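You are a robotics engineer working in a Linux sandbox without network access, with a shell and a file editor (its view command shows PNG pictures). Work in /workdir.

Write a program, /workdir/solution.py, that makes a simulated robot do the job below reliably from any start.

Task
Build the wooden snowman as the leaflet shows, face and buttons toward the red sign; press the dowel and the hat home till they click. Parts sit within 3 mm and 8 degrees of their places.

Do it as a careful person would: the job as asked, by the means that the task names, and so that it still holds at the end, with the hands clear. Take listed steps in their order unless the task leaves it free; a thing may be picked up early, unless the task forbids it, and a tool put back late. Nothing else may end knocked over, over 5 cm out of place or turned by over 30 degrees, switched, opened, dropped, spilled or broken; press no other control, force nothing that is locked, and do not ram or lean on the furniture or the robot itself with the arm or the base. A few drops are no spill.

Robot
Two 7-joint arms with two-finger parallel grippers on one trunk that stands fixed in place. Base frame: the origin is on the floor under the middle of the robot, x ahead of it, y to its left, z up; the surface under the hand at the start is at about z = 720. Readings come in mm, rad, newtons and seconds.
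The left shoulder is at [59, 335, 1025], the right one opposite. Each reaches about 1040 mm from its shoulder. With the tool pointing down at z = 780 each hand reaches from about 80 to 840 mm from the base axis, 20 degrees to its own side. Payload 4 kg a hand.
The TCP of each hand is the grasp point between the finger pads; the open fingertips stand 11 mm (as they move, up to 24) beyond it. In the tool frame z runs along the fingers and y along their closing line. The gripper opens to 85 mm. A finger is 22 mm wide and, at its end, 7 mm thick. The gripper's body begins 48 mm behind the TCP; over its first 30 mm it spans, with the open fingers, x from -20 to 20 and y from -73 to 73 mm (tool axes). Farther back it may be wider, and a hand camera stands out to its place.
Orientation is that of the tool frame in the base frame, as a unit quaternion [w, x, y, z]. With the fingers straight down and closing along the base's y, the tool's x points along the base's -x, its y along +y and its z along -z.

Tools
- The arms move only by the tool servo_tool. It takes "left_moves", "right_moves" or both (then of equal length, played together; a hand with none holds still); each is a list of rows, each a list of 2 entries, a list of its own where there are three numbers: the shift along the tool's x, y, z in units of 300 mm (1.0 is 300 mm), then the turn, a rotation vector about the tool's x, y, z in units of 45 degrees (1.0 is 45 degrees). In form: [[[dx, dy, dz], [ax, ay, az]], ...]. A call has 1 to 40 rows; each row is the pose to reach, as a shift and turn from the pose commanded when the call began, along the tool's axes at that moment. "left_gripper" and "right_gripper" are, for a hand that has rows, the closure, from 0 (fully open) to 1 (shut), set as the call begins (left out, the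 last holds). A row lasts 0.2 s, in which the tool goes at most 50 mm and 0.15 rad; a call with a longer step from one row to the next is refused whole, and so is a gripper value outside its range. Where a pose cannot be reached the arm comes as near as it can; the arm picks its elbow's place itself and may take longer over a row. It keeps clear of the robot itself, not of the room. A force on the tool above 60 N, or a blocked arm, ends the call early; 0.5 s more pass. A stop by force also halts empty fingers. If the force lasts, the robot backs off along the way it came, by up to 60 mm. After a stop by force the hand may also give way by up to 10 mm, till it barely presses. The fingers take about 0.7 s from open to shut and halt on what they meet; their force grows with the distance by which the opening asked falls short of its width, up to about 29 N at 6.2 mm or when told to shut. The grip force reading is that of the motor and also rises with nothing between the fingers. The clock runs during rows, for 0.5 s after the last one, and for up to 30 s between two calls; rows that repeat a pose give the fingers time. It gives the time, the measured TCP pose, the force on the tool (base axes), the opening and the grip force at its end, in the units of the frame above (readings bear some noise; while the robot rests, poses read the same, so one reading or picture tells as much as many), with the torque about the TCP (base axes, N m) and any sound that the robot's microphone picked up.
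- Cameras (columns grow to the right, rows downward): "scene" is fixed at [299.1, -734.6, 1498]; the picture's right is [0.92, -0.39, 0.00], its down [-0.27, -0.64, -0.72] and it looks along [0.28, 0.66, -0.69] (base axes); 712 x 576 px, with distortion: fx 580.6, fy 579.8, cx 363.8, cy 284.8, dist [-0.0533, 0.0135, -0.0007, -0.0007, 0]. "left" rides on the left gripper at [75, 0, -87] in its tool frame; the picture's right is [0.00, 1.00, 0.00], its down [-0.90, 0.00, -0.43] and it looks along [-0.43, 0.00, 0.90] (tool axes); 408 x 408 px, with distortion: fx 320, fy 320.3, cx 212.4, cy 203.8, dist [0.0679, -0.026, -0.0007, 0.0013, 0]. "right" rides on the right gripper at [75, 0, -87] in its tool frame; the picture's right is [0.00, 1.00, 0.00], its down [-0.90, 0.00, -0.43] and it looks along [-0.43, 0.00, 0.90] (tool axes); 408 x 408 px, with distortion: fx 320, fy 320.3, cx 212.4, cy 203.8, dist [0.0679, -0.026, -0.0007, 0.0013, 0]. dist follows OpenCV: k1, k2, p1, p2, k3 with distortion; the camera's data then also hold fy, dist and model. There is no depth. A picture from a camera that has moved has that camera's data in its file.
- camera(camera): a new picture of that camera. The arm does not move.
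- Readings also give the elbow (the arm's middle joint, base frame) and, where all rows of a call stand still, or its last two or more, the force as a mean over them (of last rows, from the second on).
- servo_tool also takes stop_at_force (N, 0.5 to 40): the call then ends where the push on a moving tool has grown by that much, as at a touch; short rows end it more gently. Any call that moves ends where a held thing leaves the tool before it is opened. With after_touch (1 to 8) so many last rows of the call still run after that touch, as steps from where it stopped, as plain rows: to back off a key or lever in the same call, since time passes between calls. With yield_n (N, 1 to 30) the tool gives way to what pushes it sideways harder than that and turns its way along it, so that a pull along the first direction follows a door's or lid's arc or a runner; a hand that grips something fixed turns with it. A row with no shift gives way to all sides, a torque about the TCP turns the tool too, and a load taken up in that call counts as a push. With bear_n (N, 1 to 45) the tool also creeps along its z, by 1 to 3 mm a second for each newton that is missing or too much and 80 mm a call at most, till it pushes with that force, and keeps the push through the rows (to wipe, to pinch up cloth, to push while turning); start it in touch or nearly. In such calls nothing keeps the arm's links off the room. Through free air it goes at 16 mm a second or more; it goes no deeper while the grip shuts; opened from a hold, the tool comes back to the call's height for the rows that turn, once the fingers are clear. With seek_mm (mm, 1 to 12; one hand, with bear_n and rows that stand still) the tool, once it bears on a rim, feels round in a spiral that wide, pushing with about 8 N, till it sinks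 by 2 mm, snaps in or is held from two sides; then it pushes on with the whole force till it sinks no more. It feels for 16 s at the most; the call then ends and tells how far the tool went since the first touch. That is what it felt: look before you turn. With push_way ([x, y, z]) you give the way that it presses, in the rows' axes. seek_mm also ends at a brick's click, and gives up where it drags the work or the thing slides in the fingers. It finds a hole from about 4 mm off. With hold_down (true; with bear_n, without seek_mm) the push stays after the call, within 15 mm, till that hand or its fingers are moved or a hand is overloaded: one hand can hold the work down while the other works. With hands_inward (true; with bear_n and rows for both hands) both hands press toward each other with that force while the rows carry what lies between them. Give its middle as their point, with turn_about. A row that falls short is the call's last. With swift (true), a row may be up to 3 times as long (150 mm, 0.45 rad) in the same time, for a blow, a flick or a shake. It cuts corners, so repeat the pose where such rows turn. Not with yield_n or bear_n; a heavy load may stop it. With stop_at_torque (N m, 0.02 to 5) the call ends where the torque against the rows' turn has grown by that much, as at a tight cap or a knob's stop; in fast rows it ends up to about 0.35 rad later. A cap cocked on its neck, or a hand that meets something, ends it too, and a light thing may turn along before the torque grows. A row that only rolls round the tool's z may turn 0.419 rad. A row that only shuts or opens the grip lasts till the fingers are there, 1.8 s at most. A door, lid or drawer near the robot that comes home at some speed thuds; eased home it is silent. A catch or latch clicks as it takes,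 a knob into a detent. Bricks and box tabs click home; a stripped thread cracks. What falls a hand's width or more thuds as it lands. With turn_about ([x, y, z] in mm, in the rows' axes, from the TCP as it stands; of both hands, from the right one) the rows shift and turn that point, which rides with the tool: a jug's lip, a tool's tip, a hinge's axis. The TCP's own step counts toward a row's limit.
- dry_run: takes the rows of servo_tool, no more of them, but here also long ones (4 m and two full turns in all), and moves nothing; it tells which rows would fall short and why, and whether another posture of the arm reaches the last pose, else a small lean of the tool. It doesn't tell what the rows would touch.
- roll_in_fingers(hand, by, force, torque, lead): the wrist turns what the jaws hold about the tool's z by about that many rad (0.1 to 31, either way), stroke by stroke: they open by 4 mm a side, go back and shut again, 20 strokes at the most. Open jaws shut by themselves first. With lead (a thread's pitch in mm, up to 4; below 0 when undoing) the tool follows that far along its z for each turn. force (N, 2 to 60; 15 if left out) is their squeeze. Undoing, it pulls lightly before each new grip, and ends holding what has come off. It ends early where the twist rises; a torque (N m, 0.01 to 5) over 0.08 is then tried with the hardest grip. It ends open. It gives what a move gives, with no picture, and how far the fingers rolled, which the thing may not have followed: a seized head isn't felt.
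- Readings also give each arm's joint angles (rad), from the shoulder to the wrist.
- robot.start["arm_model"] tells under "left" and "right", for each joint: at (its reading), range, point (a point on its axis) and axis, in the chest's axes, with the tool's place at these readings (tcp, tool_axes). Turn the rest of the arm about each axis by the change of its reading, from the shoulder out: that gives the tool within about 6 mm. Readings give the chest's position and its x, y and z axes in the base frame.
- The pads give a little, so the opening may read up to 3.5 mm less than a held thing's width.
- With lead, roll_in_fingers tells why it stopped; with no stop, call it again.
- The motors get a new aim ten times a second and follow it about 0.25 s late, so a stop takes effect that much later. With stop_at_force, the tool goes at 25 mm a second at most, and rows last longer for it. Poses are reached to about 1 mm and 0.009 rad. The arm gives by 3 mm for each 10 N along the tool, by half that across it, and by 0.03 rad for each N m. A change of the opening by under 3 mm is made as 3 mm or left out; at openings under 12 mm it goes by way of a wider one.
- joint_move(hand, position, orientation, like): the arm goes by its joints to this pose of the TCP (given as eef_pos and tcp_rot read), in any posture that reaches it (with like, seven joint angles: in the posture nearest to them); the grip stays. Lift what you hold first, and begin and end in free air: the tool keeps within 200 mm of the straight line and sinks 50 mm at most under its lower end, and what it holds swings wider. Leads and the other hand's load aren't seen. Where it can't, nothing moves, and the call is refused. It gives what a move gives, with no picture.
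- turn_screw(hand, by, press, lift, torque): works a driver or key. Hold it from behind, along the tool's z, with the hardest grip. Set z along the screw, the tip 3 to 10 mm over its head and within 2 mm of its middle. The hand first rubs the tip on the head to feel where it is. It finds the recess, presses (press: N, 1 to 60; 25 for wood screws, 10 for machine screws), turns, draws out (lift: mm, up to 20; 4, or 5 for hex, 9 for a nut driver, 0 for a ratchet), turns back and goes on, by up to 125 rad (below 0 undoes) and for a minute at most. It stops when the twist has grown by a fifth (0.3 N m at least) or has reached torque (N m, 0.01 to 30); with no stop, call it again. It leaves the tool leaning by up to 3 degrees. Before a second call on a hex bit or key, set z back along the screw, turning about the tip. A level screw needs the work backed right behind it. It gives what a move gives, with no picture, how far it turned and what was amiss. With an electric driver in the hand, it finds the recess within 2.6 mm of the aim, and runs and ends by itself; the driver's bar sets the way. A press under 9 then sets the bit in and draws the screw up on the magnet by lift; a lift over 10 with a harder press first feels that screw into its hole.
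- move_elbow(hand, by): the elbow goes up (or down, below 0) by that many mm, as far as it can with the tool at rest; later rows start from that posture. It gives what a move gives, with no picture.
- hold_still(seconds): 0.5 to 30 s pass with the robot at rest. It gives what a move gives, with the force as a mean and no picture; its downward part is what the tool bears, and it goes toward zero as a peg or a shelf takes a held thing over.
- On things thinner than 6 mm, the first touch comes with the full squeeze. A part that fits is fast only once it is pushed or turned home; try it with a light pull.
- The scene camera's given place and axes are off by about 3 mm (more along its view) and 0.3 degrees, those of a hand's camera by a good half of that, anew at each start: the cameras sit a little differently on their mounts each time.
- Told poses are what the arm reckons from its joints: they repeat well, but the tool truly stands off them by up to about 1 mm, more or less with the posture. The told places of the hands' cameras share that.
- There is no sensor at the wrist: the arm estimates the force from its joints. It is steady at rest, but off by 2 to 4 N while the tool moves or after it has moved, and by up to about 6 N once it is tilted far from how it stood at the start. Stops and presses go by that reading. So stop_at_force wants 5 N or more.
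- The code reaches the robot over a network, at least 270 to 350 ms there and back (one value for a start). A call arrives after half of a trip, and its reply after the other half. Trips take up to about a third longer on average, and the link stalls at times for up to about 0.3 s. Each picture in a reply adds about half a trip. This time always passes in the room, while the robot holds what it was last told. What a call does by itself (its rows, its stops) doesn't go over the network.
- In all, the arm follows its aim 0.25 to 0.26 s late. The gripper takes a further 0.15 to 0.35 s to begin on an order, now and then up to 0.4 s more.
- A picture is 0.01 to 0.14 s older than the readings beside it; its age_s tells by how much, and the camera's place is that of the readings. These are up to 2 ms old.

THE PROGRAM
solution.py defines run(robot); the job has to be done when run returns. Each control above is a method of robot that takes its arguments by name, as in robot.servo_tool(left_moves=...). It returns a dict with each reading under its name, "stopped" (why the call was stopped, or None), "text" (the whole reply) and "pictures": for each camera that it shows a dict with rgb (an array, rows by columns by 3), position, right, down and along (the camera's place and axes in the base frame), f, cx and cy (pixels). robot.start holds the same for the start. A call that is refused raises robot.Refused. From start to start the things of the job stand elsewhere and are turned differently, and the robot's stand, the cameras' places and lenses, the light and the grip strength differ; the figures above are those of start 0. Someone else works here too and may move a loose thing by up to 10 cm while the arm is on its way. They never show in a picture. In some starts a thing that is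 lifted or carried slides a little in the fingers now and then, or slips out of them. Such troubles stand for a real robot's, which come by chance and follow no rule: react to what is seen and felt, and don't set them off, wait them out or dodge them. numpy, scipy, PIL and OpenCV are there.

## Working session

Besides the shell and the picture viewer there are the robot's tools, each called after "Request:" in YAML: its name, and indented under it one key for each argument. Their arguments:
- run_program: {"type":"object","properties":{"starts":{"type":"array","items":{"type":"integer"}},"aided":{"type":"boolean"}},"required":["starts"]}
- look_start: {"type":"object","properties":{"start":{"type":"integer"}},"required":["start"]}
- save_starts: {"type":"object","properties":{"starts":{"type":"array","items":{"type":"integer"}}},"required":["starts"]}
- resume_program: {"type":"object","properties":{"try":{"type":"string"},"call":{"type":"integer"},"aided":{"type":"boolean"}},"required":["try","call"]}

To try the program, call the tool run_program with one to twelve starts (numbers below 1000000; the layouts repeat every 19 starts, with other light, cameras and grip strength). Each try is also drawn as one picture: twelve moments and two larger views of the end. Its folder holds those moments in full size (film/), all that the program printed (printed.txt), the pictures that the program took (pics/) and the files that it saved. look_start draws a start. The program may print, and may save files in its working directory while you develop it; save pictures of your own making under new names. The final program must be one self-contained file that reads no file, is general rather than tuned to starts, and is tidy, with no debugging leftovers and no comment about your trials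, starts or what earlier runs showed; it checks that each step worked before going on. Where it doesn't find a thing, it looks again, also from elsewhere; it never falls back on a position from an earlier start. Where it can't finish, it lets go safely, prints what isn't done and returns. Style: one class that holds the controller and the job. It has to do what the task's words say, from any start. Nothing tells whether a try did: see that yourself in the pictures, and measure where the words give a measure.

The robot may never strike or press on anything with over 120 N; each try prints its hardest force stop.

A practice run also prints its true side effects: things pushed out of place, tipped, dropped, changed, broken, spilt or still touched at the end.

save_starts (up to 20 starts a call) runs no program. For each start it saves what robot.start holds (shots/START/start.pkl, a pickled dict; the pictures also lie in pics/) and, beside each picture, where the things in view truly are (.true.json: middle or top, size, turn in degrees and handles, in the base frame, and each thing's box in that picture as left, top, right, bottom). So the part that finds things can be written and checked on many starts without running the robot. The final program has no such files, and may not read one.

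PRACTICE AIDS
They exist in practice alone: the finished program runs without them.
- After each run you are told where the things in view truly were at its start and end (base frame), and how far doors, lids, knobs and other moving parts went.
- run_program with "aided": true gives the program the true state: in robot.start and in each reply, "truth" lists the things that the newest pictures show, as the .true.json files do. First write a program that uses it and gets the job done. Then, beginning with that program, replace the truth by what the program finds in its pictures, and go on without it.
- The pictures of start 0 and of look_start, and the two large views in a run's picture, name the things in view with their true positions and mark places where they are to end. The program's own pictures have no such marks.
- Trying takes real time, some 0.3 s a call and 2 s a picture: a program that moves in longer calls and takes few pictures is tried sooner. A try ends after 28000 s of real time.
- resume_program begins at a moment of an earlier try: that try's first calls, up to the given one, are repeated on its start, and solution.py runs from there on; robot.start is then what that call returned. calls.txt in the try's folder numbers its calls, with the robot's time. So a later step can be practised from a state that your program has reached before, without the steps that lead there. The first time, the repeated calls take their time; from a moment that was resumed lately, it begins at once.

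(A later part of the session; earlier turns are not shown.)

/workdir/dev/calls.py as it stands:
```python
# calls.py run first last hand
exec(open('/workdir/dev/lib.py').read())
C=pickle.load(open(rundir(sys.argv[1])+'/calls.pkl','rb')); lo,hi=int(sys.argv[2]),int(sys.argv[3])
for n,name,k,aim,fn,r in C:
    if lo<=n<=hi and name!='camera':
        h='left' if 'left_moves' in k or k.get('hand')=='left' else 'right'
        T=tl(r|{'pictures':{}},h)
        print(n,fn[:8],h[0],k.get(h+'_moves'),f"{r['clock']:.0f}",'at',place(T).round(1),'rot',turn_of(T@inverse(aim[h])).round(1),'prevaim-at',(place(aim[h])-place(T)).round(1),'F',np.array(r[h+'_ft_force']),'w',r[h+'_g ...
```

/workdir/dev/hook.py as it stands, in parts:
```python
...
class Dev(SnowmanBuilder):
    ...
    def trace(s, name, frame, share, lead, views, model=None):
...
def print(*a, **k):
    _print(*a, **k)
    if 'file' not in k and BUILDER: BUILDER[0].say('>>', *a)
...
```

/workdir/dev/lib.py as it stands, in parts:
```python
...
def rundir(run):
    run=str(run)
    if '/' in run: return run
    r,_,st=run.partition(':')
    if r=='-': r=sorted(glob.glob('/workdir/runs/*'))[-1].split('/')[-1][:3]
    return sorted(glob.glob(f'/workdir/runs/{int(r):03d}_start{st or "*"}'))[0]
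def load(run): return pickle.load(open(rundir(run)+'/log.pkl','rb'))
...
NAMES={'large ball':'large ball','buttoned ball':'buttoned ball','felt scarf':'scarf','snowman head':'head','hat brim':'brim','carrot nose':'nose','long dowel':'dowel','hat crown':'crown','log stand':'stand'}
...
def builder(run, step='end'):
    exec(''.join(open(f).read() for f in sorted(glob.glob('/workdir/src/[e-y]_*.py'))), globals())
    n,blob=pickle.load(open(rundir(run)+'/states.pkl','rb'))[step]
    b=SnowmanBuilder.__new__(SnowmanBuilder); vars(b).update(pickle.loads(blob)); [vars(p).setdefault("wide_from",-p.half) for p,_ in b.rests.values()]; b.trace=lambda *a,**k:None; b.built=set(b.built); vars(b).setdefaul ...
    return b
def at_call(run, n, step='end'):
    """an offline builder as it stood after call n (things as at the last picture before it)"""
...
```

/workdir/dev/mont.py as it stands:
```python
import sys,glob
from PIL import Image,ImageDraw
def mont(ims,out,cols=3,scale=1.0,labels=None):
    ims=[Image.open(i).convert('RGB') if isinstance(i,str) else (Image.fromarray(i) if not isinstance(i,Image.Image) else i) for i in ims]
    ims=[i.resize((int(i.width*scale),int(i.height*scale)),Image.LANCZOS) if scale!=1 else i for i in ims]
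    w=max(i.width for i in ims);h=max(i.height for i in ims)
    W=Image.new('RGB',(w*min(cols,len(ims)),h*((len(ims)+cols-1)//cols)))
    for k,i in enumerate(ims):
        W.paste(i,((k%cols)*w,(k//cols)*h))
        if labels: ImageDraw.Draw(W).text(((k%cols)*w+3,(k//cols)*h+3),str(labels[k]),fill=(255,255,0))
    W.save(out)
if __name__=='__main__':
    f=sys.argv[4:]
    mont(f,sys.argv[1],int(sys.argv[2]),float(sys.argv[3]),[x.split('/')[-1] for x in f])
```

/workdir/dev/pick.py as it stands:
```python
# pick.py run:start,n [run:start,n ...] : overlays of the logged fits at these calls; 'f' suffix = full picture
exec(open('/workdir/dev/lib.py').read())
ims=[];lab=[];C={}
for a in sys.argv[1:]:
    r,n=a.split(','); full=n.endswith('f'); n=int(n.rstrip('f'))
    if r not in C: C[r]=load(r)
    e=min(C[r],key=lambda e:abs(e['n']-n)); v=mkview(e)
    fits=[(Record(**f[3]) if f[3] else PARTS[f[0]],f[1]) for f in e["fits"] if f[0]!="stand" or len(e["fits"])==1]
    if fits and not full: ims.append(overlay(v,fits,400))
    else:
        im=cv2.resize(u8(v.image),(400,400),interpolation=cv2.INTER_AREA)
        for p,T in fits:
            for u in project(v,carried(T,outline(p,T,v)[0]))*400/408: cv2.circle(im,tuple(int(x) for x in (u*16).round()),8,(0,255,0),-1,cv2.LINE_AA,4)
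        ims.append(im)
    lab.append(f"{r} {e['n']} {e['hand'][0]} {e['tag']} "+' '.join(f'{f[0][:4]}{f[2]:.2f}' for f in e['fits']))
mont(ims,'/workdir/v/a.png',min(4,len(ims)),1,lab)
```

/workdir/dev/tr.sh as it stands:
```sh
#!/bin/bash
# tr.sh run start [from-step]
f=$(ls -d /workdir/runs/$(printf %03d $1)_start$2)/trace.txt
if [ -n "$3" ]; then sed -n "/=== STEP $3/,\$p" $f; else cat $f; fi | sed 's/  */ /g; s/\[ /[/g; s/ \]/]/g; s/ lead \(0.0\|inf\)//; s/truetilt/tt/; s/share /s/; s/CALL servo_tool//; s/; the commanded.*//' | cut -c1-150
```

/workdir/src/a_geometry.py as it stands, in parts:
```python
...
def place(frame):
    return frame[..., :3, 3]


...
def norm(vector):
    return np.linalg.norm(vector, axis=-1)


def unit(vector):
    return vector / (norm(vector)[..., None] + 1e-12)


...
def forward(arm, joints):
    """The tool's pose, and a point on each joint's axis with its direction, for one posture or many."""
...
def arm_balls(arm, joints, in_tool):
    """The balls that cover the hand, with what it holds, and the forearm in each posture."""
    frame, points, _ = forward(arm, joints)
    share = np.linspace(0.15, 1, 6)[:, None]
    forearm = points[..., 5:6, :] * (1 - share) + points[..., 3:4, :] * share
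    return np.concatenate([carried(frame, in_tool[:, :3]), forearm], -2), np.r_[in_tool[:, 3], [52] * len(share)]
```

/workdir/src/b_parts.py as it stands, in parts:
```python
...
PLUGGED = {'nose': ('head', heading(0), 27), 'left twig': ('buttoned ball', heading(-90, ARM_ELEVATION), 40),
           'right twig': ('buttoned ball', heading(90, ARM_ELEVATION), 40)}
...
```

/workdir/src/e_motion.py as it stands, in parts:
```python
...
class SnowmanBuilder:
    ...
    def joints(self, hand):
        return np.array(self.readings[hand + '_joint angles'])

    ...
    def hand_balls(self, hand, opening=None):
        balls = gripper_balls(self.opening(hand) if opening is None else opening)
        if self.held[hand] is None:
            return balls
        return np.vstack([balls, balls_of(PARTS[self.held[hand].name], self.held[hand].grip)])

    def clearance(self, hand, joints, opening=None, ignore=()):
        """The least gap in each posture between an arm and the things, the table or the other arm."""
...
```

```bash
cd /workdir && dev/tr.sh 42 27 "scarf" | head -24; grep -n "short" runs/042_start38/trace.txt | grep CALL | head -3; grep -c "CALL.*short" runs/042_start*/trace.txt; python - <<'EOF'
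exec(open('/workdir/dev/lib.py').read())
for e in load('42:27'):
    v=[(t['centre'],t['yaw'],t['tilt']) for t in e['truth'] if 'twig' in t['name'] and t['centre'][1]>0]
    if v and e['n']<365: print(e['n'],e['tag'],v)
b=builder('42:22')
print(b.arms['right'].limits)
# joint moves
for d in sorted(glob.glob('/workdir/runs/04[12]_start*')):
    C=pickle.load(open(d+'/calls.pkl','rb')); prev=None; out=[]
    for n,name,k,aim,fn,r in C:
        if name=='joint_move':
            h=k['hand']; j=np.array(r[h+'_joint angles']); j0=np.array(prev[h+'_joint angles'])
            out.append(f"{abs(j-k['like']).max():.2f}/{r['clock']-prev['clock']:.0f}s/{abs(j-j0).max():.1f}")
        if name!='camera': prev=r
    print(d[-11:],' '.join(out))
EOF
```

```text
[160 318s] === STEP scarf
[162 321s] inspect scarf l 1 [540.5 297.1 728.6] az 178.1 tilt 1.1 s0.95 err [-5.5 -2.9 -1.4] yaw 0.1 tt 0
[164 324s] inspect scarf l 2 [541.9 297.9 730.8] az 178.3 tilt 1.3 s0.85 err [-4.1 -2.1 0.8] yaw 0.3 tt 0
[164 324s] PLAN scarf left cost 42 pick az 3 tilt 5 camaz 3 put az 6 tilt 5 camaz 6 [598. -66. 834.] yaw -179 grip [-5. -0. 20.1]
[167 330s] take scarf l 1 [540.6 297.9 729.8] az 178.3 tilt 0.0 s0.96 err [-5.4 -2.1 -0.2] yaw 0.3 tt 0
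[175 348s] see_load scarf l 1 [571.9 -28. 902.1] az -179.9 tilt 0.7 s0.88 err [-5.1 -3. 0.1] yaw 0.1 tt 1
[175 348s] see_host stand l 1 [596.7 -65.8 736.] az -179.4 tilt 0.0 s0.97 err [-0.3 0.2 0.] yaw 0.6 tt 0
[175 348s] see_host dowel l 1 [598.2 -65.6 810.] az 0.8 tilt 1.2 s0.89 err [1.2 -0.6 -0.] yaw 30.8 tt 1
[185 361s] see_load scarf l 1 [597.8 -64.5 887.3] az -179.9 tilt 3.7 s0.71 err [-4.2 -2.5 1.3] yaw -0.9 tt 9
[185 361s] pushed scarf short 1.3 clicks 1
[188 367s] pushed scarf short -56.8 clicks 1
[195 385s] inspect scarf r 1 [595.2 -64.5 834.7] az 167.7 tilt 3.0 s0.74 err [-5.8 -0.5 0.7] yaw -11.3 tt 0
[197 390s] inspect scarf r 2 [597. -66.6 833.7] az 175.6 tilt 0.4 s0.71 err [-4. -2.6 -0.3] yaw -3.4 tt 0
[197 390s] PLAN scarf left cost 52 pick az -109 tilt 82 camaz -109 put az -105 tilt 82 camaz -105 [598. -65. 834.] yaw 180 grip [-10. -0. 12.]
[201 403s] take scarf l 1 [596.1 -65. 834.] az 177.1 tilt 0.0 s0.77 err [-4.9 -1. -0.] yaw -1.9 tt 0
[213 429s] inspect scarf r 1 [591.8 -66.9 834.6] az -176.9 tilt 2.3 s0.77 err [-5.2 -1.9 0.6] yaw -6.9 tt 0
[215 434s] inspect scarf r 2 [592.9 -68.2 833.8] az -173.4 tilt 0.4 s0.58 err [-4.1 -3.2 -0.2] yaw -3.4 tt 0
[215 434s] === DONE scarf
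[215 434s] === STEP head
[217 437s] inspect head r 1 [434.2 -217.2 740.5] az 157.4 tilt 0.4 s0.93 lead 2.4 err [1.2 -1.2 -1.5] yaw 0.4 tt 0
[219 440s] inspect head r 2 [433.3 -216.7 741.5] az 157.6 tilt 0.6 s0.89 lead 3.4 err [0.3 -0.7 -0.5] yaw 0.6 tt 0
[219 440s] PLAN head right cost 12 pick az -60 tilt 0 camaz 38 put az 64 tilt 0 camaz 64 [594. -67. 854.] yaw -176 grip [0. -0. 11.1]
[222 447s] take head r 1 [433.9 -216.1 742.] az 157.7 tilt 0.0 s0.99 err [0.9 -0.1 -0.] yaw 0.7 tt 0
[229 460s] see_load head r 1 [606.7 -89. 914.6] az -175.8 tilt 1.2 s0.96 err [0.7 0. 0.6] yaw 0.2 tt 0
runs/042_start22/trace.txt:0
runs/042_start24/trace.txt:0
runs/042_start25/trace.txt:0
runs/042_start26/trace.txt:0
runs/042_start27/trace.txt:0
runs/042_start29/trace.txt:0
runs/042_start31/trace.txt:0
runs/042_start33/trace.txt:0
runs/042_start34/trace.txt:0
runs/042_start35/trace.txt:0
runs/042_start37/trace.txt:0
runs/042_start38/trace.txt:0
3 overview [([515.0, 297.0, 742.0], 90.0, 0)]
6 overview [([515.0, 297.0, 742.0], 90.0, 0)]
8 overview [([515.0, 297.0, 742.0], 90.0, 0)]
10 overview [([515.0, 297.0, 742.0], 90.0, 0)]
12 calibrate [([515.0, 297.0, 742.0], 90.0, 0)]
14 calibrate [([515.0, 297.0, 742.0], 90.0, 0)]
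16 calibrate [([515.0, 297.0, 742.0], 90.0, 0)]
18 calibrate [([515.0, 297.0, 742.0], 90.0, 0)]
21 calibrate [([515.0, 297.0, 742.0], 90.0, 0)]
23 calibrate [([515.0, 297.0, 742.0], 90.0, 0)]
25 calibrate [([515.0, 297.0, 742.0], 90.0, 0)]
27 calibrate [([515.0, 297.0, 742.0], 90.0, 0)]
29 inspect [([515.0, 297.0, 742.0], 90.0, 0)]
31 inspect [([515.0, 297.0, 742.0], 90.0, 0)]
34 take [([515.0, 297.0, 742.0], 90.0, 0)]
43 sight [([515.0, 297.0, 742.0], 90.0, 0)]
66 inspect [([515.0, 297.0, 742.0], 90.0, 0)]
70 inspect [([515.0, 297.0, 742.0], 90.0, 0)]
88 inspect [([515.0, 297.0, 742.0], 90.0, 0)]
90 inspect [([515.0, 297.0, 742.0], 90.0, 0)]
92 inspect [([515.0, 297.0, 742.0], 90.0, 0)]
94 inspect [([515.0, 297.0, 742.0], 90.0, 0)]
97 take [([515.0, 297.0, 742.0], 90.0, 0)]
104 sight [([515.0, 297.0, 742.0], 90.0, 0)]
124 inspect [([515.0, 297.0, 742.0], 90.0, 0)]
126 inspect [([515.0, 297.0, 742.0], 90.0, 0)]
128 inspect [([515.0, 297.0, 742.0], 90.0, 0)]
130 inspect [([515.0, 297.0, 742.0], 90.0, 0)]
133 take [([515.0, 297.0, 742.0], 90.0, 0)]
140 sight [([515.0, 297.0, 742.0], 90.0, 0)]
156 find_stand [([515.0, 297.0, 742.0], 90.0, 0)]
158 inspect [([515.0, 297.0, 742.0], 90.0, 0)]
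160 inspect [([515.0, 297.0, 742.0], 90.0, 0)]
162 inspect [([515.0, 297.0, 742.0], 90.0, 0)]
164 inspect [([515.0, 297.0, 742.0], 90.0, 0)]
167 take [([515.0, 297.0, 742.0], 90.0, 0)]
175 sight [([515.0, 297.0, 742.0], 90.0, 0)]
185 insert [([515.0, 297.0, 742.0], 90.0, 0)]
193 find_stand [([515.0, 297.0, 742.0], 90.0, 0)]
195 inspect [([515.0, 297.0, 742.0], 90.0, 0)]
197 inspect [([515.0, 297.0, 742.0], 90.0, 0)]
201 take [([515.0, 297.0, 742.0], 90.0, 0)]
211 find_stand [([515.0, 297.0, 742.0], 90.0, 0)]
213 inspect [([515.0, 297.0, 742.0], 90.0, 0)]
215 inspect [([515.0, 297.0, 742.0], 90.0, 0)]
217 inspect [([515.0, 297.0, 742.0], 90.0, 0)]
219 inspect [([515.0, 297.0, 742.0], 90.0, 0)]
222 take [([515.0, 297.0, 742.0], 90.0, 0)]
229 sight [([515.0, 297.0, 742.0], 90.0, 0)]
245 find_stand [([515.0, 297.0, 742.0], 90.0, 0)]
247 inspect [([515.0, 297.0, 742.0], 90.0, 0)]
249 inspect [([515.0, 297.0, 742.0], 90.0, 0)]
251 inspect [([515.0, 297.0, 742.0], 90.0, 0)]
253 inspect [([515.0, 297.0, 742.0], 90.0, 0)]
256 take [([515.0, 297.0, 742.0], 90.0, 0)]
264 sight [([515.0, 297.0, 742.0], 90.0, 0)]
280 inspect [([515.0, 297.0, 742.0], 90.0, 0)]
282 inspect [([515.0, 297.0, 742.0], 90.0, 0)]
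284 inspect [([515.0, 297.0, 742.0], 90.0, 0)]
286 inspect [([515.0, 297.0, 742.0], 90.0, 0)]
289 take [([515.0, 297.0, 742.0], 90.0, 0)]
297 sight [([515.0, 297.0, 742.0], 90.0, 0)]
310 sight [([515.0, 297.0, 742.0], 90.0, 0)]
323 sight [([515.0, 297.0, 742.0], 90.0, 0)]
343 inspect [([515.0, 297.0, 742.0], 90.0, 0)]
345 inspect [([515.0, 297.0, 742.0], 90.0, 0)]
347 inspect [([515.0, 297.0, 742.0], 90.0, 0)]
349 inspect [([515.0, 297.0, 742.0], 90.0, 0)]
355 take [([515.0, 297.0, 742.0], 90.0, 0)]
362 set_down [([517.0, 300.0, 740.0], 108.0, 68)]
[[-3.05  3.05]
 [-2.2   2.2 ]
 [-3.05  3.05]
 [ 0.03  2.53]
 [-3.05  3.05]
 [-2.04  2.04]
 [-3.05  3.05]]
041_start21 0.02/7s/2.0 0.01/7s/2.1 0.05/8s/2.6 0.05/6s/1.8 0.07/8s/2.4 0.02/5s/1.4 0.05/12s/2.9 0.01/9s/2.8 0.01/8s/2.5 0.01/14s/4.4 0.04/4s/1.0 0.03/9s/2.8 0.00/8s/2.1 0.02/6s/1.7 0.01/9s/2.9 0.04/12s/2.9 0.02/10s/2.9 0.04/9s/2.8 0.02/9s/2.2
041_start23 0.05/8s/2.4 0.01/8s/2.1 0.02/7s/2.0 0.01/4s/1.3 0.06/10s/3.0 0.03/8s/2.3 0.04/7s/2.1 0.06/8s/2.4 0.01/8s/2.3 0.04/8s/2.4 0.02/14s/4.4 0.04/4s/1.0 0.01/12s/3.7 0.05/10s/2.8 0.02/5s/1.4 0.01/9s/2.8 0.03/8s/2.4 0.04/7s/2.0 0.02/8s/2.3 0.05/8s/2.3 0.02/9s/2.8
041_start25 0.03/8s/2.5 0.01/10s/3.3 0.00/8s/2.1 1.37/9s/1.0 0.02/4s/1.0 0.06/6s/1.8 0.03/15s/4.9 0.02/8s/2.6 0.06/7s/2.0 0.04/8s/2.4 0.06/9s/2.6 0.03/8s/2.5 0.05/7s/2.0 0.01/8s/2.5 0.05/8s/2.4 0.04/10s/3.1 0.01/8s/2.1 0.00/9s/2.8 0.02/13s/4.0 0.01/9s/2.7 0.03/8s/2.4 0.04/7s/1.9 0.05/7s/2.0 0.03/10s/3.0 0.02/5s/1.5
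041_start26 0.01/11s/3.4 0.03/8s/2.4 0.02/8s/2.2 0.07/11s/3.5 0.03/4s/1.0 0.02/8s/2.2
041_start28 0.04/8s/2.3 0.01/4s/1.1 0.01/7s/2.2 0.06/3s/0.9 0.02/9s/2.5 0.06/9s/2.3 0.02/8s/2.5 0.04/11s/3.4 0.01/11s/3.4 0.04/4s/1.0 0.03/10s/3.1 0.02/9s/2.4 0.06/7s/2.2 0.01/11s/3.3 0.01/8s/2.4 0.05/10s/2.7 0.08/8s/2.4 0.05/8s/2.0 0.08/9s/2.2
041_start29 0.02/8s/2.4 0.04/8s/2.1 0.03/5s/1.2 0.12/9s/2.6 0.01/4s/1.0 0.09/6s/1.6 0.12/9s/2.7 0.01/4s/1.0 0.05/6s/1.6 0.04/9s/2.7 0.08/6s/1.7 0.02/7s/2.0 0.05/6s/1.6 0.09/11s/2.6 0.01/7s/2.0 0.06/6s/1.6 0.06/9s/2.7 0.06/6s/1.6 0.00/7s/2.0 0.05/6s/1.6 0.02/10s/2.7
041_start30 0.01/11s/3.4 0.04/8s/2.1 0.07/9s/2.6 0.08/5s/1.6 0.00/7s/2.0 0.02/7s/2.2 0.04/5s/1.3 0.05/7s/2.2 0.02/3s/0.8 0.01/14s/4.6 0.06/15s/4.3 0.04/9s/2.8 0.01/9s/2.8 0.01/8s/2.5 0.09/11s/2.6 0.00/6s/1.4 0.01/11s/3.6 0.02/11s/2.4 0.06/7s/2.1 0.01/10s/3.3 0.04/8s/2.4 0.06/9s/2.7 0.01/7s/2.0 0.01/8s/2.4 0.03/11s/2.6 0.01/8s/2.5 0.02/9s/2.9
041_start31 0.05/8s/2.3 0.10/5s/1.6 0.03/12s/3.6 0.01/14s/4.4 0.06/7s/2.2 0.06/8s/2.2 0.03/11s/2.5
041_start32 0.01/8s/2.3 0.06/12s/3.0 0.06/8s/2.5 0.05/11s/3.5 0.04/7s/1.8 0.01/8s/2.6 0.02/5s/1.3 0.02/7s/2.1 0.06/12s/3.7 0.02/8s/2.4 0.06/8s/2.3 0.03/15s/4.7 0.02/16s/4.5 0.05/8s/2.3 0.00/8s/2.3 0.04/8s/2.4 0.02/14s/4.5 0.01/3s/0.6 0.02/11s/3.6 0.08/9s/2.5 0.01/5s/1.5 0.08/6s/2.2 0.02/12s/2.7 0.01/8s/2.5 0.06/9s/2.4 0.01/8s/2.5
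041_start33 0.01/4s/1.0 0.05/8s/2.3 0.05/8s/2.4 0.04/11s/3.2
041_start35 0.09/10s/2.9 0.07/8s/2.3 0.06/8s/2.6
041_start36 0.03/7s/2.0 0.00/7s/2.1 0.05/8s/2.3 0.02/8s/2.5 0.07/13s/4.2 0.04/4s/0.9 0.06/8s/2.3 0.04/8s/2.5 0.01/9s/2.7 0.02/8s/2.5 0.01/11s/3.3 0.05/4s/0.9 0.01/13s/4.1 0.08/8s/2.4 0.06/7s/2.2 0.00/10s/3.3 0.02/8s/2.4 0.04/9s/2.7 0.01/9s/2.3 0.05/9s/2.7 0.02/7s/2.2 0.00/7s/2.2
042_start22 0.01/8s/2.3 0.01/6s/2.1 0.06/8s/2.5 0.01/4s/1.0 0.03/6s/1.8 0.01/7s/2.2 0.03/6s/1.8 0.02/7s/2.1 0.06/8s/2.3 0.01/4s/1.3 0.02/10s/2.9 0.05/7s/2.2 0.01/8s/2.4 0.03/6s/2.1 0.00/8s/2.5 0.01/6s/1.6 0.03/10s/3.1 0.02/10s/2.8 0.01/14s/4.5 0.06/7s/2.0 0.06/6s/1.9 0.00/7s/2.0 0.05/8s/2.3 0.01/7s/2.0 0.04/4s/1.1 0.01/9s/2.8
042_start24 0.05/11s/3.4 0.04/8s/2.3 0.06/10s/3.2 0.00/4s/1.1 0.03/11s/3.5 0.01/12s/4.0 0.06/9s/2.3 0.02/8s/2.5 0.04/10s/3.1 0.02/6s/1.9 0.05/6s/1.7 0.01/8s/2.3 0.00/7s/2.1 0.02/9s/2.7 0.02/8s/2.4 0.06/9s/2.7 0.00/8s/2.3 0.05/8s/2.3 0.12/11s/3.3 0.02/8s/2.5 0.01/8s/2.5 0.01/8s/2.3 0.01/7s/2.2
042_start25 0.01/8s/2.5 0.03/10s/3.3 0.06/7s/2.2 0.02/7s/1.8 0.06/6s/1.8 0.01/5s/1.2 0.07/8s/2.3 0.00/12s/3.9 0.01/7s/2.2 0.21/13s/3.9 0.02/12s/3.8 0.06/8s/2.4 0.06/9s/2.9 0.04/8s/2.4 0.00/9s/2.9 0.06/8s/2.5 0.03/8s/2.5 0.03/9s/2.7 0.01/5s/1.5 0.02/8s/2.3 0.05/9s/2.6 0.06/8s/2.4 0.03/6s/1.3 0.02/6s/1.6 0.01/6s/1.9 0.02/6s/1.7 0.05/8s/2.3 0.04/14s/4.5 0.04/8s/2.3 0.01/8s/2.6 0.04/6s/1.7 0.01/11s/3.1 0.03/13s/4.2 0.02/8s/2.5 0.04/9s/2.0 0.02/6s/1.6 0.02/12s/4.0 0.00/10s/3.1 0.01/12s/4.0 0.01/10s/3.1 0.02/12s/4.0 0.07/6s/1.4 0.01/6s/1.6 0.01/8s/2.3 0.03/9s/2.7 0.02/9s/2.6 0.02/8s/2.3 0.02/7s/2.2
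042_start26 0.05/11s/3.4 0.04/10s/3.1 0.02/8s/2.4 0.01/9s/2.8 0.05/14s/4.2 0.02/5s/1.4 0.05/8s/2.4 0.06/8s/2.2 0.03/8s/2.4 0.02/9s/2.8 0.03/10s/2.8 0.05/8s/2.4 0.05/11s/3.0 0.01/8s/2.4 0.04/9s/2.8 0.05/8s/2.2
042_start27 0.09/8s/2.5 0.03/7s/1.9 0.07/7s/2.2 0.02/8s/2.6 0.03/9s/2.3 0.04/7s/2.1
042_start29 0.04/7s/2.2 0.02/8s/2.0 0.12/9s/2.6
042_start31 0.07/10s/3.0 0.09/5s/1.6 0.06/8s/2.3 0.13/8s/2.2 0.03/7s/2.3 0.02/8s/2.4 0.01/13s/4.1 0.01/8s/2.4 0.05/9s/2.7 0.00/8s/2.3 0.06/8s/2.5 0.00/10s/2.6 0.05/8s/2.4
042_start33 0.02/4s/1.0 0.04/8s/2.4 0.05/6s/1.7 0.03/8s/1.5 0.05/6s/1.9 0.02/11s/3.6 0.02/9s/2.7 0.07/11s/3.6 0.01/10s/3.0 0.06/4s/1.0 0.05/8s/2.2 0.01/7s/2.1 0.01/7s/2.0 0.02/5s/1.4 0.03/6s/1.7 0.04/9s/2.6 0.02/9s/2.9 0.06/10s/3.0 0.03/7s/1.9 0.04/10s/3.0 0.05/11s/3.3 0.02/9s/2.8 0.04/9s/2.7 0.05/7s/2.1 0.02/8s/2.4
042_start34 0.06/11s/3.4 0.00/10s/3.1 0.07/8s/2.5 0.04/7s/2.3 0.07/11s/3.6 0.01/5s/1.4 0.02/5s/1.5 0.02/10s/3.0 0.06/8s/2.4 0.01/6s/1.7 0.02/11s/3.6 0.03/8s/2.6 0.02/14s/4.4 0.04/6s/1.8 0.00/9s/2.0 0.02/8s/2.1
042_start35 0.07/10s/3.0 0.04/8s/2.3 0.06/6s/1.7 0.06/8s/2.4 0.01/8s/2.4 0.04/7s/2.2 0.04/8s/2.4 0.02/13s/4.1 0.00/8s/2.5 0.05/9s/2.7 0.02/8s/2.4 0.06/9s/2.7 0.02/7s/2.0 0.04/8s/2.4 0.01/10s/2.9 0.02/8s/2.3 0.01/8s/2.5 0.03/8s/2.3
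042_start37 0.01/8s/2.5 0.02/6s/1.9 0.01/8s/2.6 0.03/12s/3.9 0.02/12s/3.8 0.01/12s/3.8 0.03/7s/2.1 0.01/7s/2.0 0.05/8s/2.3 0.02/6s/1.7
042_start38 0.07/11s/3.4 0.01/8s/2.5 0.02/7s/2.0 0.05/5s/1.4 0.07/4s/1.3 0.05/9s/2.9 0.01/9s/2.8 0.01/8s/2.5 0.02/10s/3.2
```

```bash
cd /workdir && cat > dev/t_b.py <<'EOF'
exec(open('/workdir/dev/lib.py').read())
b=at_call('42:22',680)
C={c[0]:c for c in pickle.load(open(rundir('42:22')+'/calls.pkl','rb'))}
j0=b.joints('right'); j1=np.array(C[681][5]['right_joint angles'])
print(j0,j1,C[681][2])
J=np.linspace(j0,j1,21)
F=forward(b.arms['right'],J)[0]
for j,f in zip(J,F):
    P,R=arm_balls(b.arms['right'],j,b.hand_balls('right'))
    print(place(f).round(),f[:3,2],f[:3,0],round(b.clearance('right',j),1),(P[:,2]-R).min().round())
print(b.where.keys())
EOF
python dev/t_b.py; python dev/calls.py 42:27 348 363; dev/tr.sh 42 27 nose | head -8; python dev/pick.py 42:27,355f 42:27,362f 42:27,432f 42:27,434f
```

```text
[ 0.62  0.92 -0.53  1.24  1.31  1.63  2.03] [-0.49  1.26 -0.67  0.98 -0.69  1.52  2.51] {'hand': 'right', 'position': [642.798672818935, -180.8174473660371, 970.0], 'orientation': [-0.376415943321217, 0.3461701238352063, 0.6811502059377164, 0.5239386222913166], 'like': [-0.48344981650430735, 1.2528711327719324, -0.6553822319720166, 0.9818832691395925, -0.6995395182135811, 1.5230308825349241, 2.5168067016097484]}
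[605. -64. 970.] [ 0.56 -0.6  -0.56] [-0.83 -0.41 -0.38] 72.1 926.0
[597. -90. 942.] [ 0.45 -0.63 -0.64] [-0.89 -0.33 -0.3 ] 49.9 898.0
[ 585. -111.  916.] [ 0.32 -0.63 -0.7 ] [-0.95 -0.24 -0.22] 34.3 874.0
[ 571. -129.  893.] [ 0.2  -0.62 -0.76] [-0.98 -0.15 -0.13] 21.3 853.0
[ 556. -142.  873.] [ 0.07 -0.59 -0.81] [-1.   -0.07 -0.04] 34.8 835.0
[ 541. -152.  856.] [-0.05 -0.54 -0.84] [-1.    0.01  0.05] 43.7 821.0
[ 527. -157.  842.] [-0.17 -0.47 -0.87] [-0.99  0.09  0.14] 38.6 809.0
[ 514. -158.  832.] [-0.27 -0.38 -0.88] [-0.96  0.15  0.23] 33.5 801.0
[ 503. -157.  825.] [-0.37 -0.28 -0.89] [-0.93  0.21  0.32] 34.1 797.0
[ 495. -153.  822.] [-0.45 -0.17 -0.88] [-0.88  0.25  0.4 ] 37.7 796.0
[ 490. -147.  822.] [-0.51 -0.05 -0.86] [-0.83  0.28  0.48] 39.0 799.0
[ 489. -140.  825.] [-0.56  0.07 -0.83] [-0.78  0.3   0.55] 37.5 806.0
[ 492. -134.  832.] [-0.58  0.2  -0.79] [-0.72  0.31  0.62] 37.6 816.0
[ 500. -128.  841.] [-0.59  0.33 -0.73] [-0.67  0.3   0.68] 31.3 825.0
[ 511. -123.  853.] [-0.58  0.46 -0.67] [-0.62  0.29  0.73] 29.5 834.0
[ 526. -122.  868.] [-0.54  0.58 -0.61] [-0.58  0.26  0.77] 21.9 845.0
[ 545. -124.  886.] [-0.49  0.69 -0.53] [-0.54  0.23  0.81] 18.3 860.0
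[ 567. -130.  905.] [-0.43  0.79 -0.45] [-0.51  0.2   0.84] 23.3 877.0
[ 592. -141.  926.] [-0.35  0.87 -0.36] [-0.49  0.16  0.86] 28.7 896.0
[ 617. -158.  948.] [-0.25  0.93 -0.26] [-0.48  0.12  0.87] 53.4 916.0
[ 644. -181.  970.] [-0.15  0.97 -0.17] [-0.48  0.08  0.88] 73.9 934.0
dict_keys(['stand', 'sign', 'dowel', 'large ball', 'head', 'brim', 'crown', 'nose', 'left twig', 'right twig', 'buttoned ball', 'scarf'])
348 <genexpr l 17 664 at [513.6 266.5 769.9] rot [-30.9  53.6  73.9] prevaim-at [ 29.8 -19.7  29.4] F [ 0.5  0.1 -0.4] w 85.2 0.2
350 narrow r 2 668 at [ 595.1 -128.9  867.2] rot [ 0.  -0.2  0.2] prevaim-at [-0.1 -0.7 -0.2] F [4.5 0.2 4.5] w 24.4 0.0
351 <genexpr l 9 671 at [ 430.5  430.2 1000.5] rot [ 46.3  -3.4 -30.5] prevaim-at [  82.8 -163.9 -230.7] F [0.7 0.7 1.2] w 85.2 0.1
352 go r 5 674 at [ 594.2 -129.   971. ] rot [-0.1 -0.2  0.2] prevaim-at [   0.8   -0.6 -104. ] F [4.8 0.8 4.5] w 24.4 0.0
353 go r None 682 at [497.1 204.1 970.6] rot [-95.4 -96.2  47.2] prevaim-at [  97.9 -333.7   -0.6] F [1.1 2.2 0.7] w 24.4 0.1
354 go r 6 684 at [497.5 204.2 797.8] rot [ 0. -0. -0.] prevaim-at [ -0.4   0.3 172.2] F [1.4 1.4 1.2] w 24.4 0.1
356 take r 5 687 at [528.2 204.1 768.9] rot [ 0.1 -0.  -0.5] prevaim-at [-31.1   0.4  29.2] F [0.5 0.4 1.4] w 24.4 0.1
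357 push r 2 688 at [531.9 204.9 765.9] rot [ 0.1 -0.   0. ] prevaim-at [-3.7 -0.4  3.2] F [1.5 1.  1.4] w 24.4 0.0
358 push r 2 689 at [535.1 205.  762.4] rot [ 0.2 -0.   0.2] prevaim-at [-3.3 -0.   3.3] F [1.3 1.7 1.5] w 24.4 0.1
359 grip r 2 691 at [535.  204.5 762.2] rot [ 0.1 -0.   0. ] prevaim-at [-0.2  0.2  0.3] F [1.2 0.6 1.4] w 11.6 48.7
360 carry r 4 693 at [535.  203.7 785.4] rot [-0.   0.3  0.1] prevaim-at [ -0.2   1.  -22.9] F [ 1.2  0.7 -9.4] w 10.8 48.5
361 set_down r 6 695 at [496.6  79.9 776.6] rot [ 0.  -0.1 -0. ] prevaim-at [ 38.2 124.8  10.9] F [0.8 1.  1.1] w 10.4 48.7
363 push r 2 696 at [496.7  79.9 770.9] rot [-0.2 -0.   0.4] prevaim-at [0.1 0.1 5.8] F [0.3 1.1 1.2] w 10.4 49.4
[345 654s] === STEP nose
[347 658s] inspect nose l 1 [536. 205. 742.2] az -57.3 tilt 89.7 s0.94 err [1. -0. 0.2] yaw 0.1 tt 0
[349 664s] inspect nose l 2 [536.1 204.9 741.8] az 120.6 tilt 90.2 s0.94 err [1.1 -0.1 -0.2] yaw 0.5 tt 0
[349 664s] PLAN nose right cost 70 pick az 1 tilt 45 camaz -179 put az -0 tilt 45 camaz 180 [500. 80. 731.] yaw 0 grip [12.1 0. 17.3]
[355 684s] take nose r 1 [538.2 204.5 742.] az -180.0 tilt 90.0 s1.00 err [3.2 -0.5 0.] yaw 0.0 tt 0
[362 695s] see_load nose r 1 [499.8 80. 756.4] az 134.3 tilt 90.1 s1.00 err [2.8 0. 0.4] yaw -0.7 tt 1
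[371 708s] inspect nose l 1 [499.3 80.8 732.2] az -7.6 tilt 89.0 s0.99 err [1.3 -0.2 1.2] yaw -0.8 tt 0
[374 719s] inspect nose l 2 [498.6 80.1 730.8] az -164.7 tilt 90.5 s0.99 err [0.6 -0.9 -0.2] yaw -0.1 tt 0
```

```bash
cd /workdir && ls runs/042_start38 | head -20; sed -n 420,424p runs/042_start38/calls.txt | cut -c1-600; cat > dev/t_b.py <<'EOF'
exec(open('/workdir/dev/lib.py').read())
rows=[]
for d in sorted(glob.glob('/workdir/runs/04[12]_start*')):
    b=builder(d)
    C=pickle.load(open(d+'/calls.pkl','rb')); prev=None
    for n,name,k,aim,fn,r in C:
        if name=='joint_move':
            h=k['hand']; j=np.array(r[h+'_joint angles']); j0=np.array(prev[h+'_joint angles'])
            P=place(forward(b.arms[h],np.linspace(j0,j,30))[0])
            u=unit(P[-1]-P[0]); t=np.clip((P-P[0])@u,0,norm(P[-1]-P[0])); dev=norm(P-P[0]-t[:,None]*u).max()
            rows.append((min(P[0,2],P[-1,2])-P[:,2].min(),dev,r['clock']-prev['clock'],abs(j-j0).max(),r['clock']-prev['clock']-3*abs(j-j0).max()))
        if name!='camera': prev=r
R=np.array(rows); print(len(R))
for lo,hi in ((-1,1),(1,25),(25,45),(45,55),(55,80),(80,120),(120,400)):
    m=(R[:,0]>lo)&(R[:,0]<=hi)&(R[:,1]<190); print('sink',lo,hi,m.sum(),np.percentile(R[m,4],[0,10,50,90,100]) if m.any() else '')
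m=R[:,1]>=190; print('wide',m.sum(),np.percentile(R[m,4],[0,10,50,90,100]),np.percentile(R[m,1],[0,10,50,90,100]))
EOF
python dev/t_b.py
```

```text
calls.pkl
calls.txt
film
film.png
log.pkl
pics
printed.txt
solution.py
states.pkl
trace.txt
420 878.8 s camera
421 880.6 s servo_tool
422 888.9 s servo_tool
423 892.1 s servo_tool
424 892.5 s camera
413
sink -1 1 26 [0.41 0.47 0.62 0.97 2.29]
sink 1 25 70 [0.3  0.57 0.79 1.02 5.8 ]
sink 25 45 55 [0.04 0.56 0.75 1.01 1.24]
sink 45 55 6 [0.68 0.72 0.83 1.2  1.45]
sink 55 80 19 [0.55 0.7  0.85 1.79 3.85]
sink 80 120 24 [-0.01  0.31  0.8   1.18  1.72]
sink 120 400 20 [-0.02  0.73  0.87  1.75  2.99]
wide 193 [0.42 0.64 0.79 1.73 4.18] [190.06 198.24 238.37 321.82 447.56]
```

```bash
cd /workdir && python dev/pick.py 42:25,206 42:25,208 42:25,283 42:25,286 42:25,301 42:22,590 42:22,594 42:22,608 42:22,614 42:22,628 42:22,631 42:22,648
```

```text
(no output)
```

View /workdir/v/a.png

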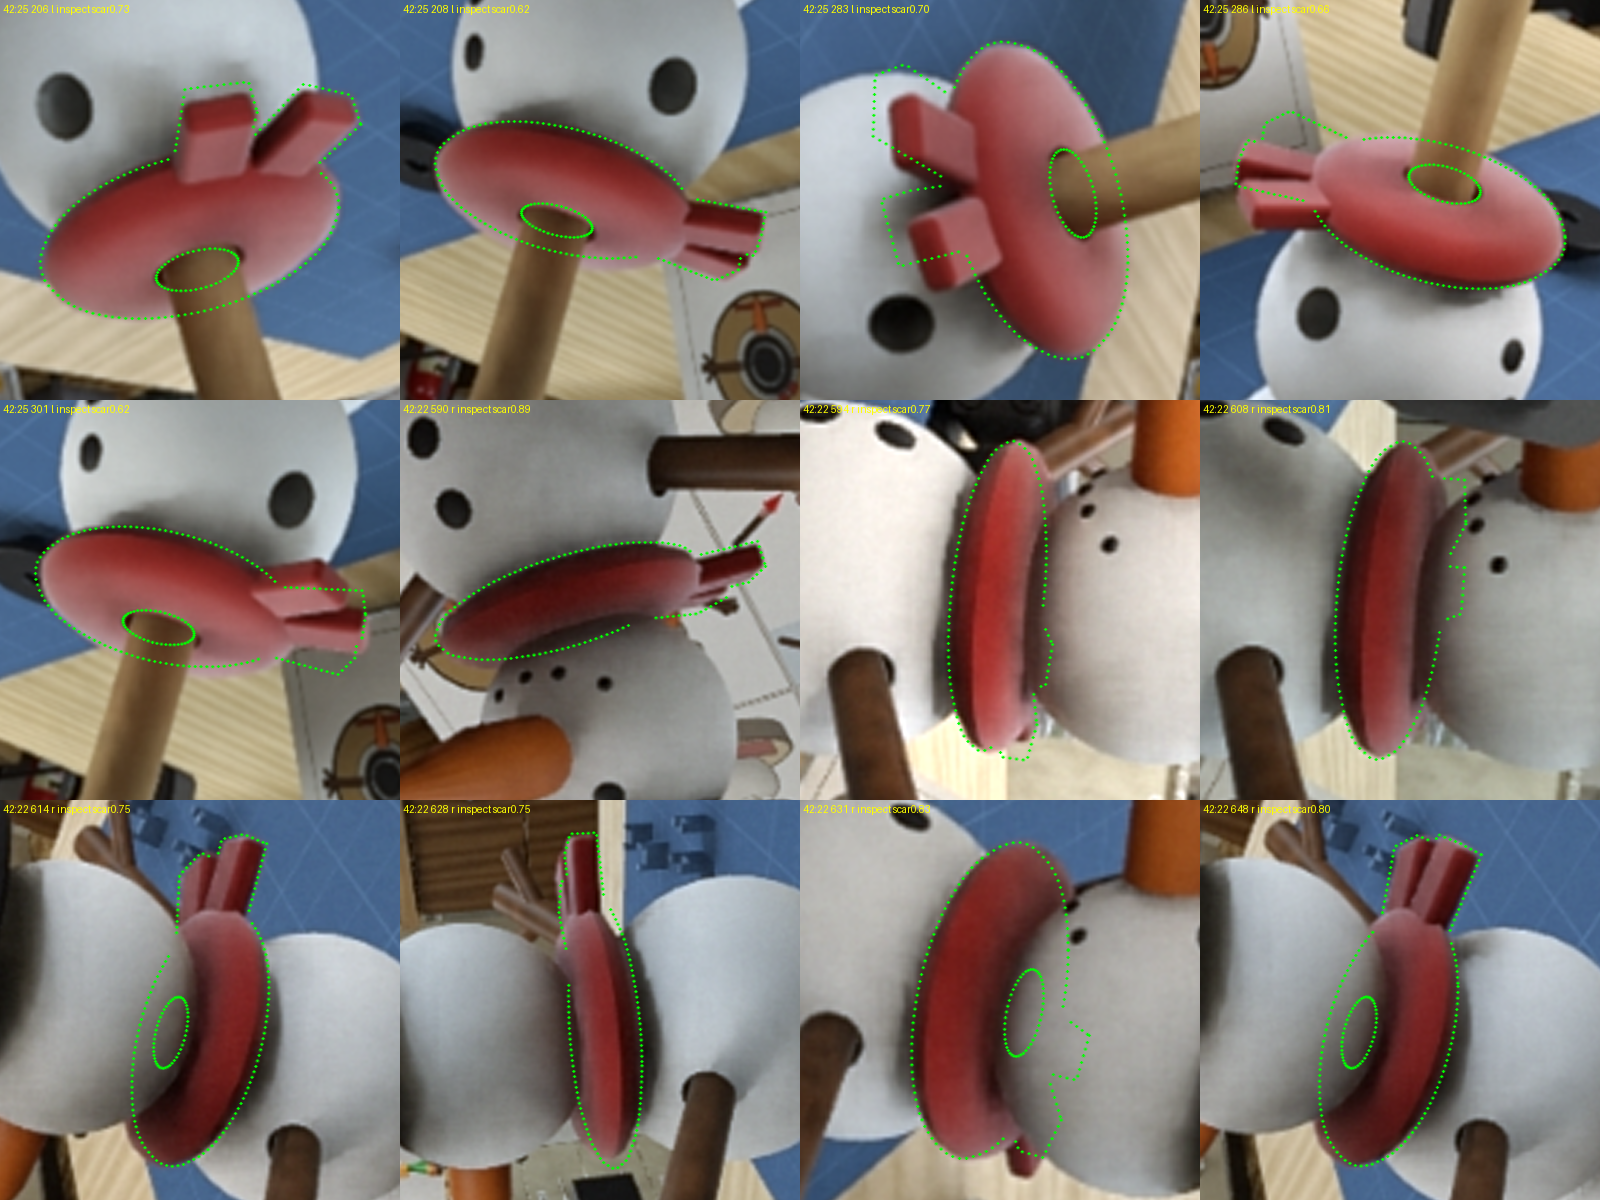

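```bash
cd /workdir && cat > dev/t_stats.py <<'EOF'
exec(open('/workdir/dev/lib.py').read())
import re,collections
S=collections.defaultdict(list); T=collections.defaultdict(list)
for d in sorted(glob.glob('/workdir/runs/0[34]*_start*')):
    if int(d.split('/')[-1][:3])<38: continue
    try: txt=open(d+'/trace.txt').read()
    except: continue
    for m in re.finditer(r'inspect (.+?) [lr] (\d) \[(.*?)\] az (\S+) tilt (\S+) share (\S+) lead \S+ err \[(.*?)\] yaw (\S+)',txt):
        nm,k,p,az,tilt,sh,err,yaw=m.groups(); p=np.array(p.split(),float); err=np.array(err.split(),float)
        if int(k)<2: continue
        ok=norm(err)<(8.5 if nm=='scarf' else 4) and (nm not in PLUGGED or abs(float(yaw))<8)
        mounted=p[2]>765 and not(nm=='dowel' and p[2]<807)
        S[nm.split()[-1] if 'twig' in nm else nm,mounted,ok].append(float(sh))
for k in sorted(S): 
    v=np.sort(S[k]); print(k,len(v),v[:8] if k[2] else v[-8:],np.median(v))
EOF
python dev/t_stats.py; cat > dev/t_take.py <<'EOF'
exec(open('/workdir/dev/lib.py').read())
import collections
R=collections.defaultdict(list)
for d in sorted(glob.glob('/workdir/runs/04[012]_start*')):
    try: L=load(d)
    except: continue
    for e in L:
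        if e['tag']!='take' or not e['fits']: continue
        nm,seen,share,_=e['fits'][0]
        if nm=='scarf' or share<.5: continue
        fr=e['where'][nm]
        T=[t for t in e['truth'] if NAMES.get(t['name'])==nm or (t['name']=='twig arm' and 'twig' in nm)]
        if not T: continue
        c=min((np.array(t['centre'],float) for t in T),key=lambda c:norm(c-place(fr)))
        if norm(c-place(fr))>5: continue
        los=unit(place(fr)-place(e['tool']@e['mount'])); el=math.degrees(math.asin(-los[2])); u=unit(los*[1,1,0])
        d0=(place(fr)-c)@u; d1=(place(seen)-c)@u
        R[min(int(el//15),5)].append((d0,d1,d0+(d1-d0)*-los[2],d1-d0))
for k in sorted(R):
    a=np.array(R[k]); print(k*15,len(a),'rms',np.sqrt((a**2).mean(0)),'max',abs(a).max(0))
EOF
python dev/t_take.py
```

```text
('brim', np.False_, True) 26 [0.82 0.82 0.82 0.83 0.83 0.84 0.84 0.84] 0.855
('brim', True, True) 26 [0.62 0.83 0.85 0.86 0.86 0.86 0.87 0.87] 0.885
('buttoned ball', np.False_, True) 31 [0.82 0.89 0.9  0.9  0.91 0.92 0.93 0.94] 0.95
('buttoned ball', True, np.False_) 1 [0.3] 0.3
('buttoned ball', True, True) 62 [0.7  0.74 0.75 0.76 0.77 0.77 0.79 0.82] 0.88
('crown', np.False_, np.False_) 1 [0.53] 0.53
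('crown', np.False_, True) 26 [0.72 0.81 0.86 0.86 0.88 0.89 0.89 0.9 ] 0.92
('crown', True, np.False_) 3 [0.49 0.5  0.51] 0.5
('crown', True, True) 51 [0.72 0.75 0.75 0.75 0.76 0.77 0.78 0.81] 0.89
('dowel', False, np.False_) 2 [0.93 0.96] 0.9450000000000001
('dowel', False, True) 28 [0.9  0.91 0.92 0.92 0.92 0.92 0.93 0.93] 0.95
('dowel', True, True) 60 [0.92 0.93 0.93 0.93 0.93 0.93 0.93 0.94] 0.96
('head', np.False_, True) 139 [0.51 0.6  0.63 0.65 0.81 0.81 0.83 0.83] 0.94
('head', True, np.False_) 4 [0.27 0.28 0.34 0.36] 0.31000000000000005
('head', True, True) 53 [0.73 0.74 0.74 0.77 0.78 0.8  0.81 0.83] 0.87
('large ball', np.False_, True) 30 [0.74 0.84 0.9  0.97 0.97 0.97 0.97 0.97] 0.99
('large ball', True, np.False_) 1 [0.27] 0.27
('large ball', True, True) 30 [0.69 0.77 0.78 0.82 0.84 0.85 0.88 0.88] 0.915
('nose', np.False_, np.False_) 2 [0.58 0.78] 0.6799999999999999
('nose', np.False_, True) 70 [0.88 0.93 0.94 0.94 0.94 0.94 0.95 0.95] 0.98
('nose', True, np.False_) 6 [0.25 0.36 0.4  0.43 0.49 0.54] 0.41500000000000004
('nose', True, True) 67 [0.87 0.87 0.88 0.89 0.9  0.9  0.91 0.91] 0.96
('scarf', np.False_, True) 32 [0.85 0.86 0.87 0.87 0.87 0.89 0.89 0.9 ] 0.915
('scarf', True, np.False_) 10 [0.28 0.3  0.31 0.32 0.32 0.35 0.36 0.54] 0.315
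('scarf', True, True) 60 [0.56 0.57 0.58 0.59 0.6  0.6  0.61 0.62] 0.75
('twig', np.False_, np.False_) 9 [0.48 0.5  0.55 0.55 0.62 0.64 0.71 0.77] 0.55
('twig', np.False_, True) 60 [0.75 0.75 0.76 0.76 0.77 0.78 0.8  0.82] 0.87
('twig', True, np.False_) 7 [0.33 0.38 0.4  0.41 0.49 0.51 0.55] 0.41
('twig', True, True) 102 [0.75 0.79 0.82 0.85 0.85 0.86 0.86 0.86] 0.92
-15 1 rms [1.61 1.62 1.61 0.01] max [1.61 1.62 1.61 0.01]
15 38 rms [0.54 0.98 0.62 0.86] max [1.33 3.19 1.91 2.08]
30 10 rms [0.59 0.93 0.66 1.  ] max [1.01 1.5  1.17 1.75]
45 101 rms [0.65 0.73 0.69 0.54] max [1.56 2.83 2.4  2.67]
60 89 rms [0.45 0.63 0.6  0.57] max [1.   2.02 1.96 1.68]
75 33 rms [0.4  0.55 0.55 0.47] max [1.16 1.26 1.26 1.66]
```

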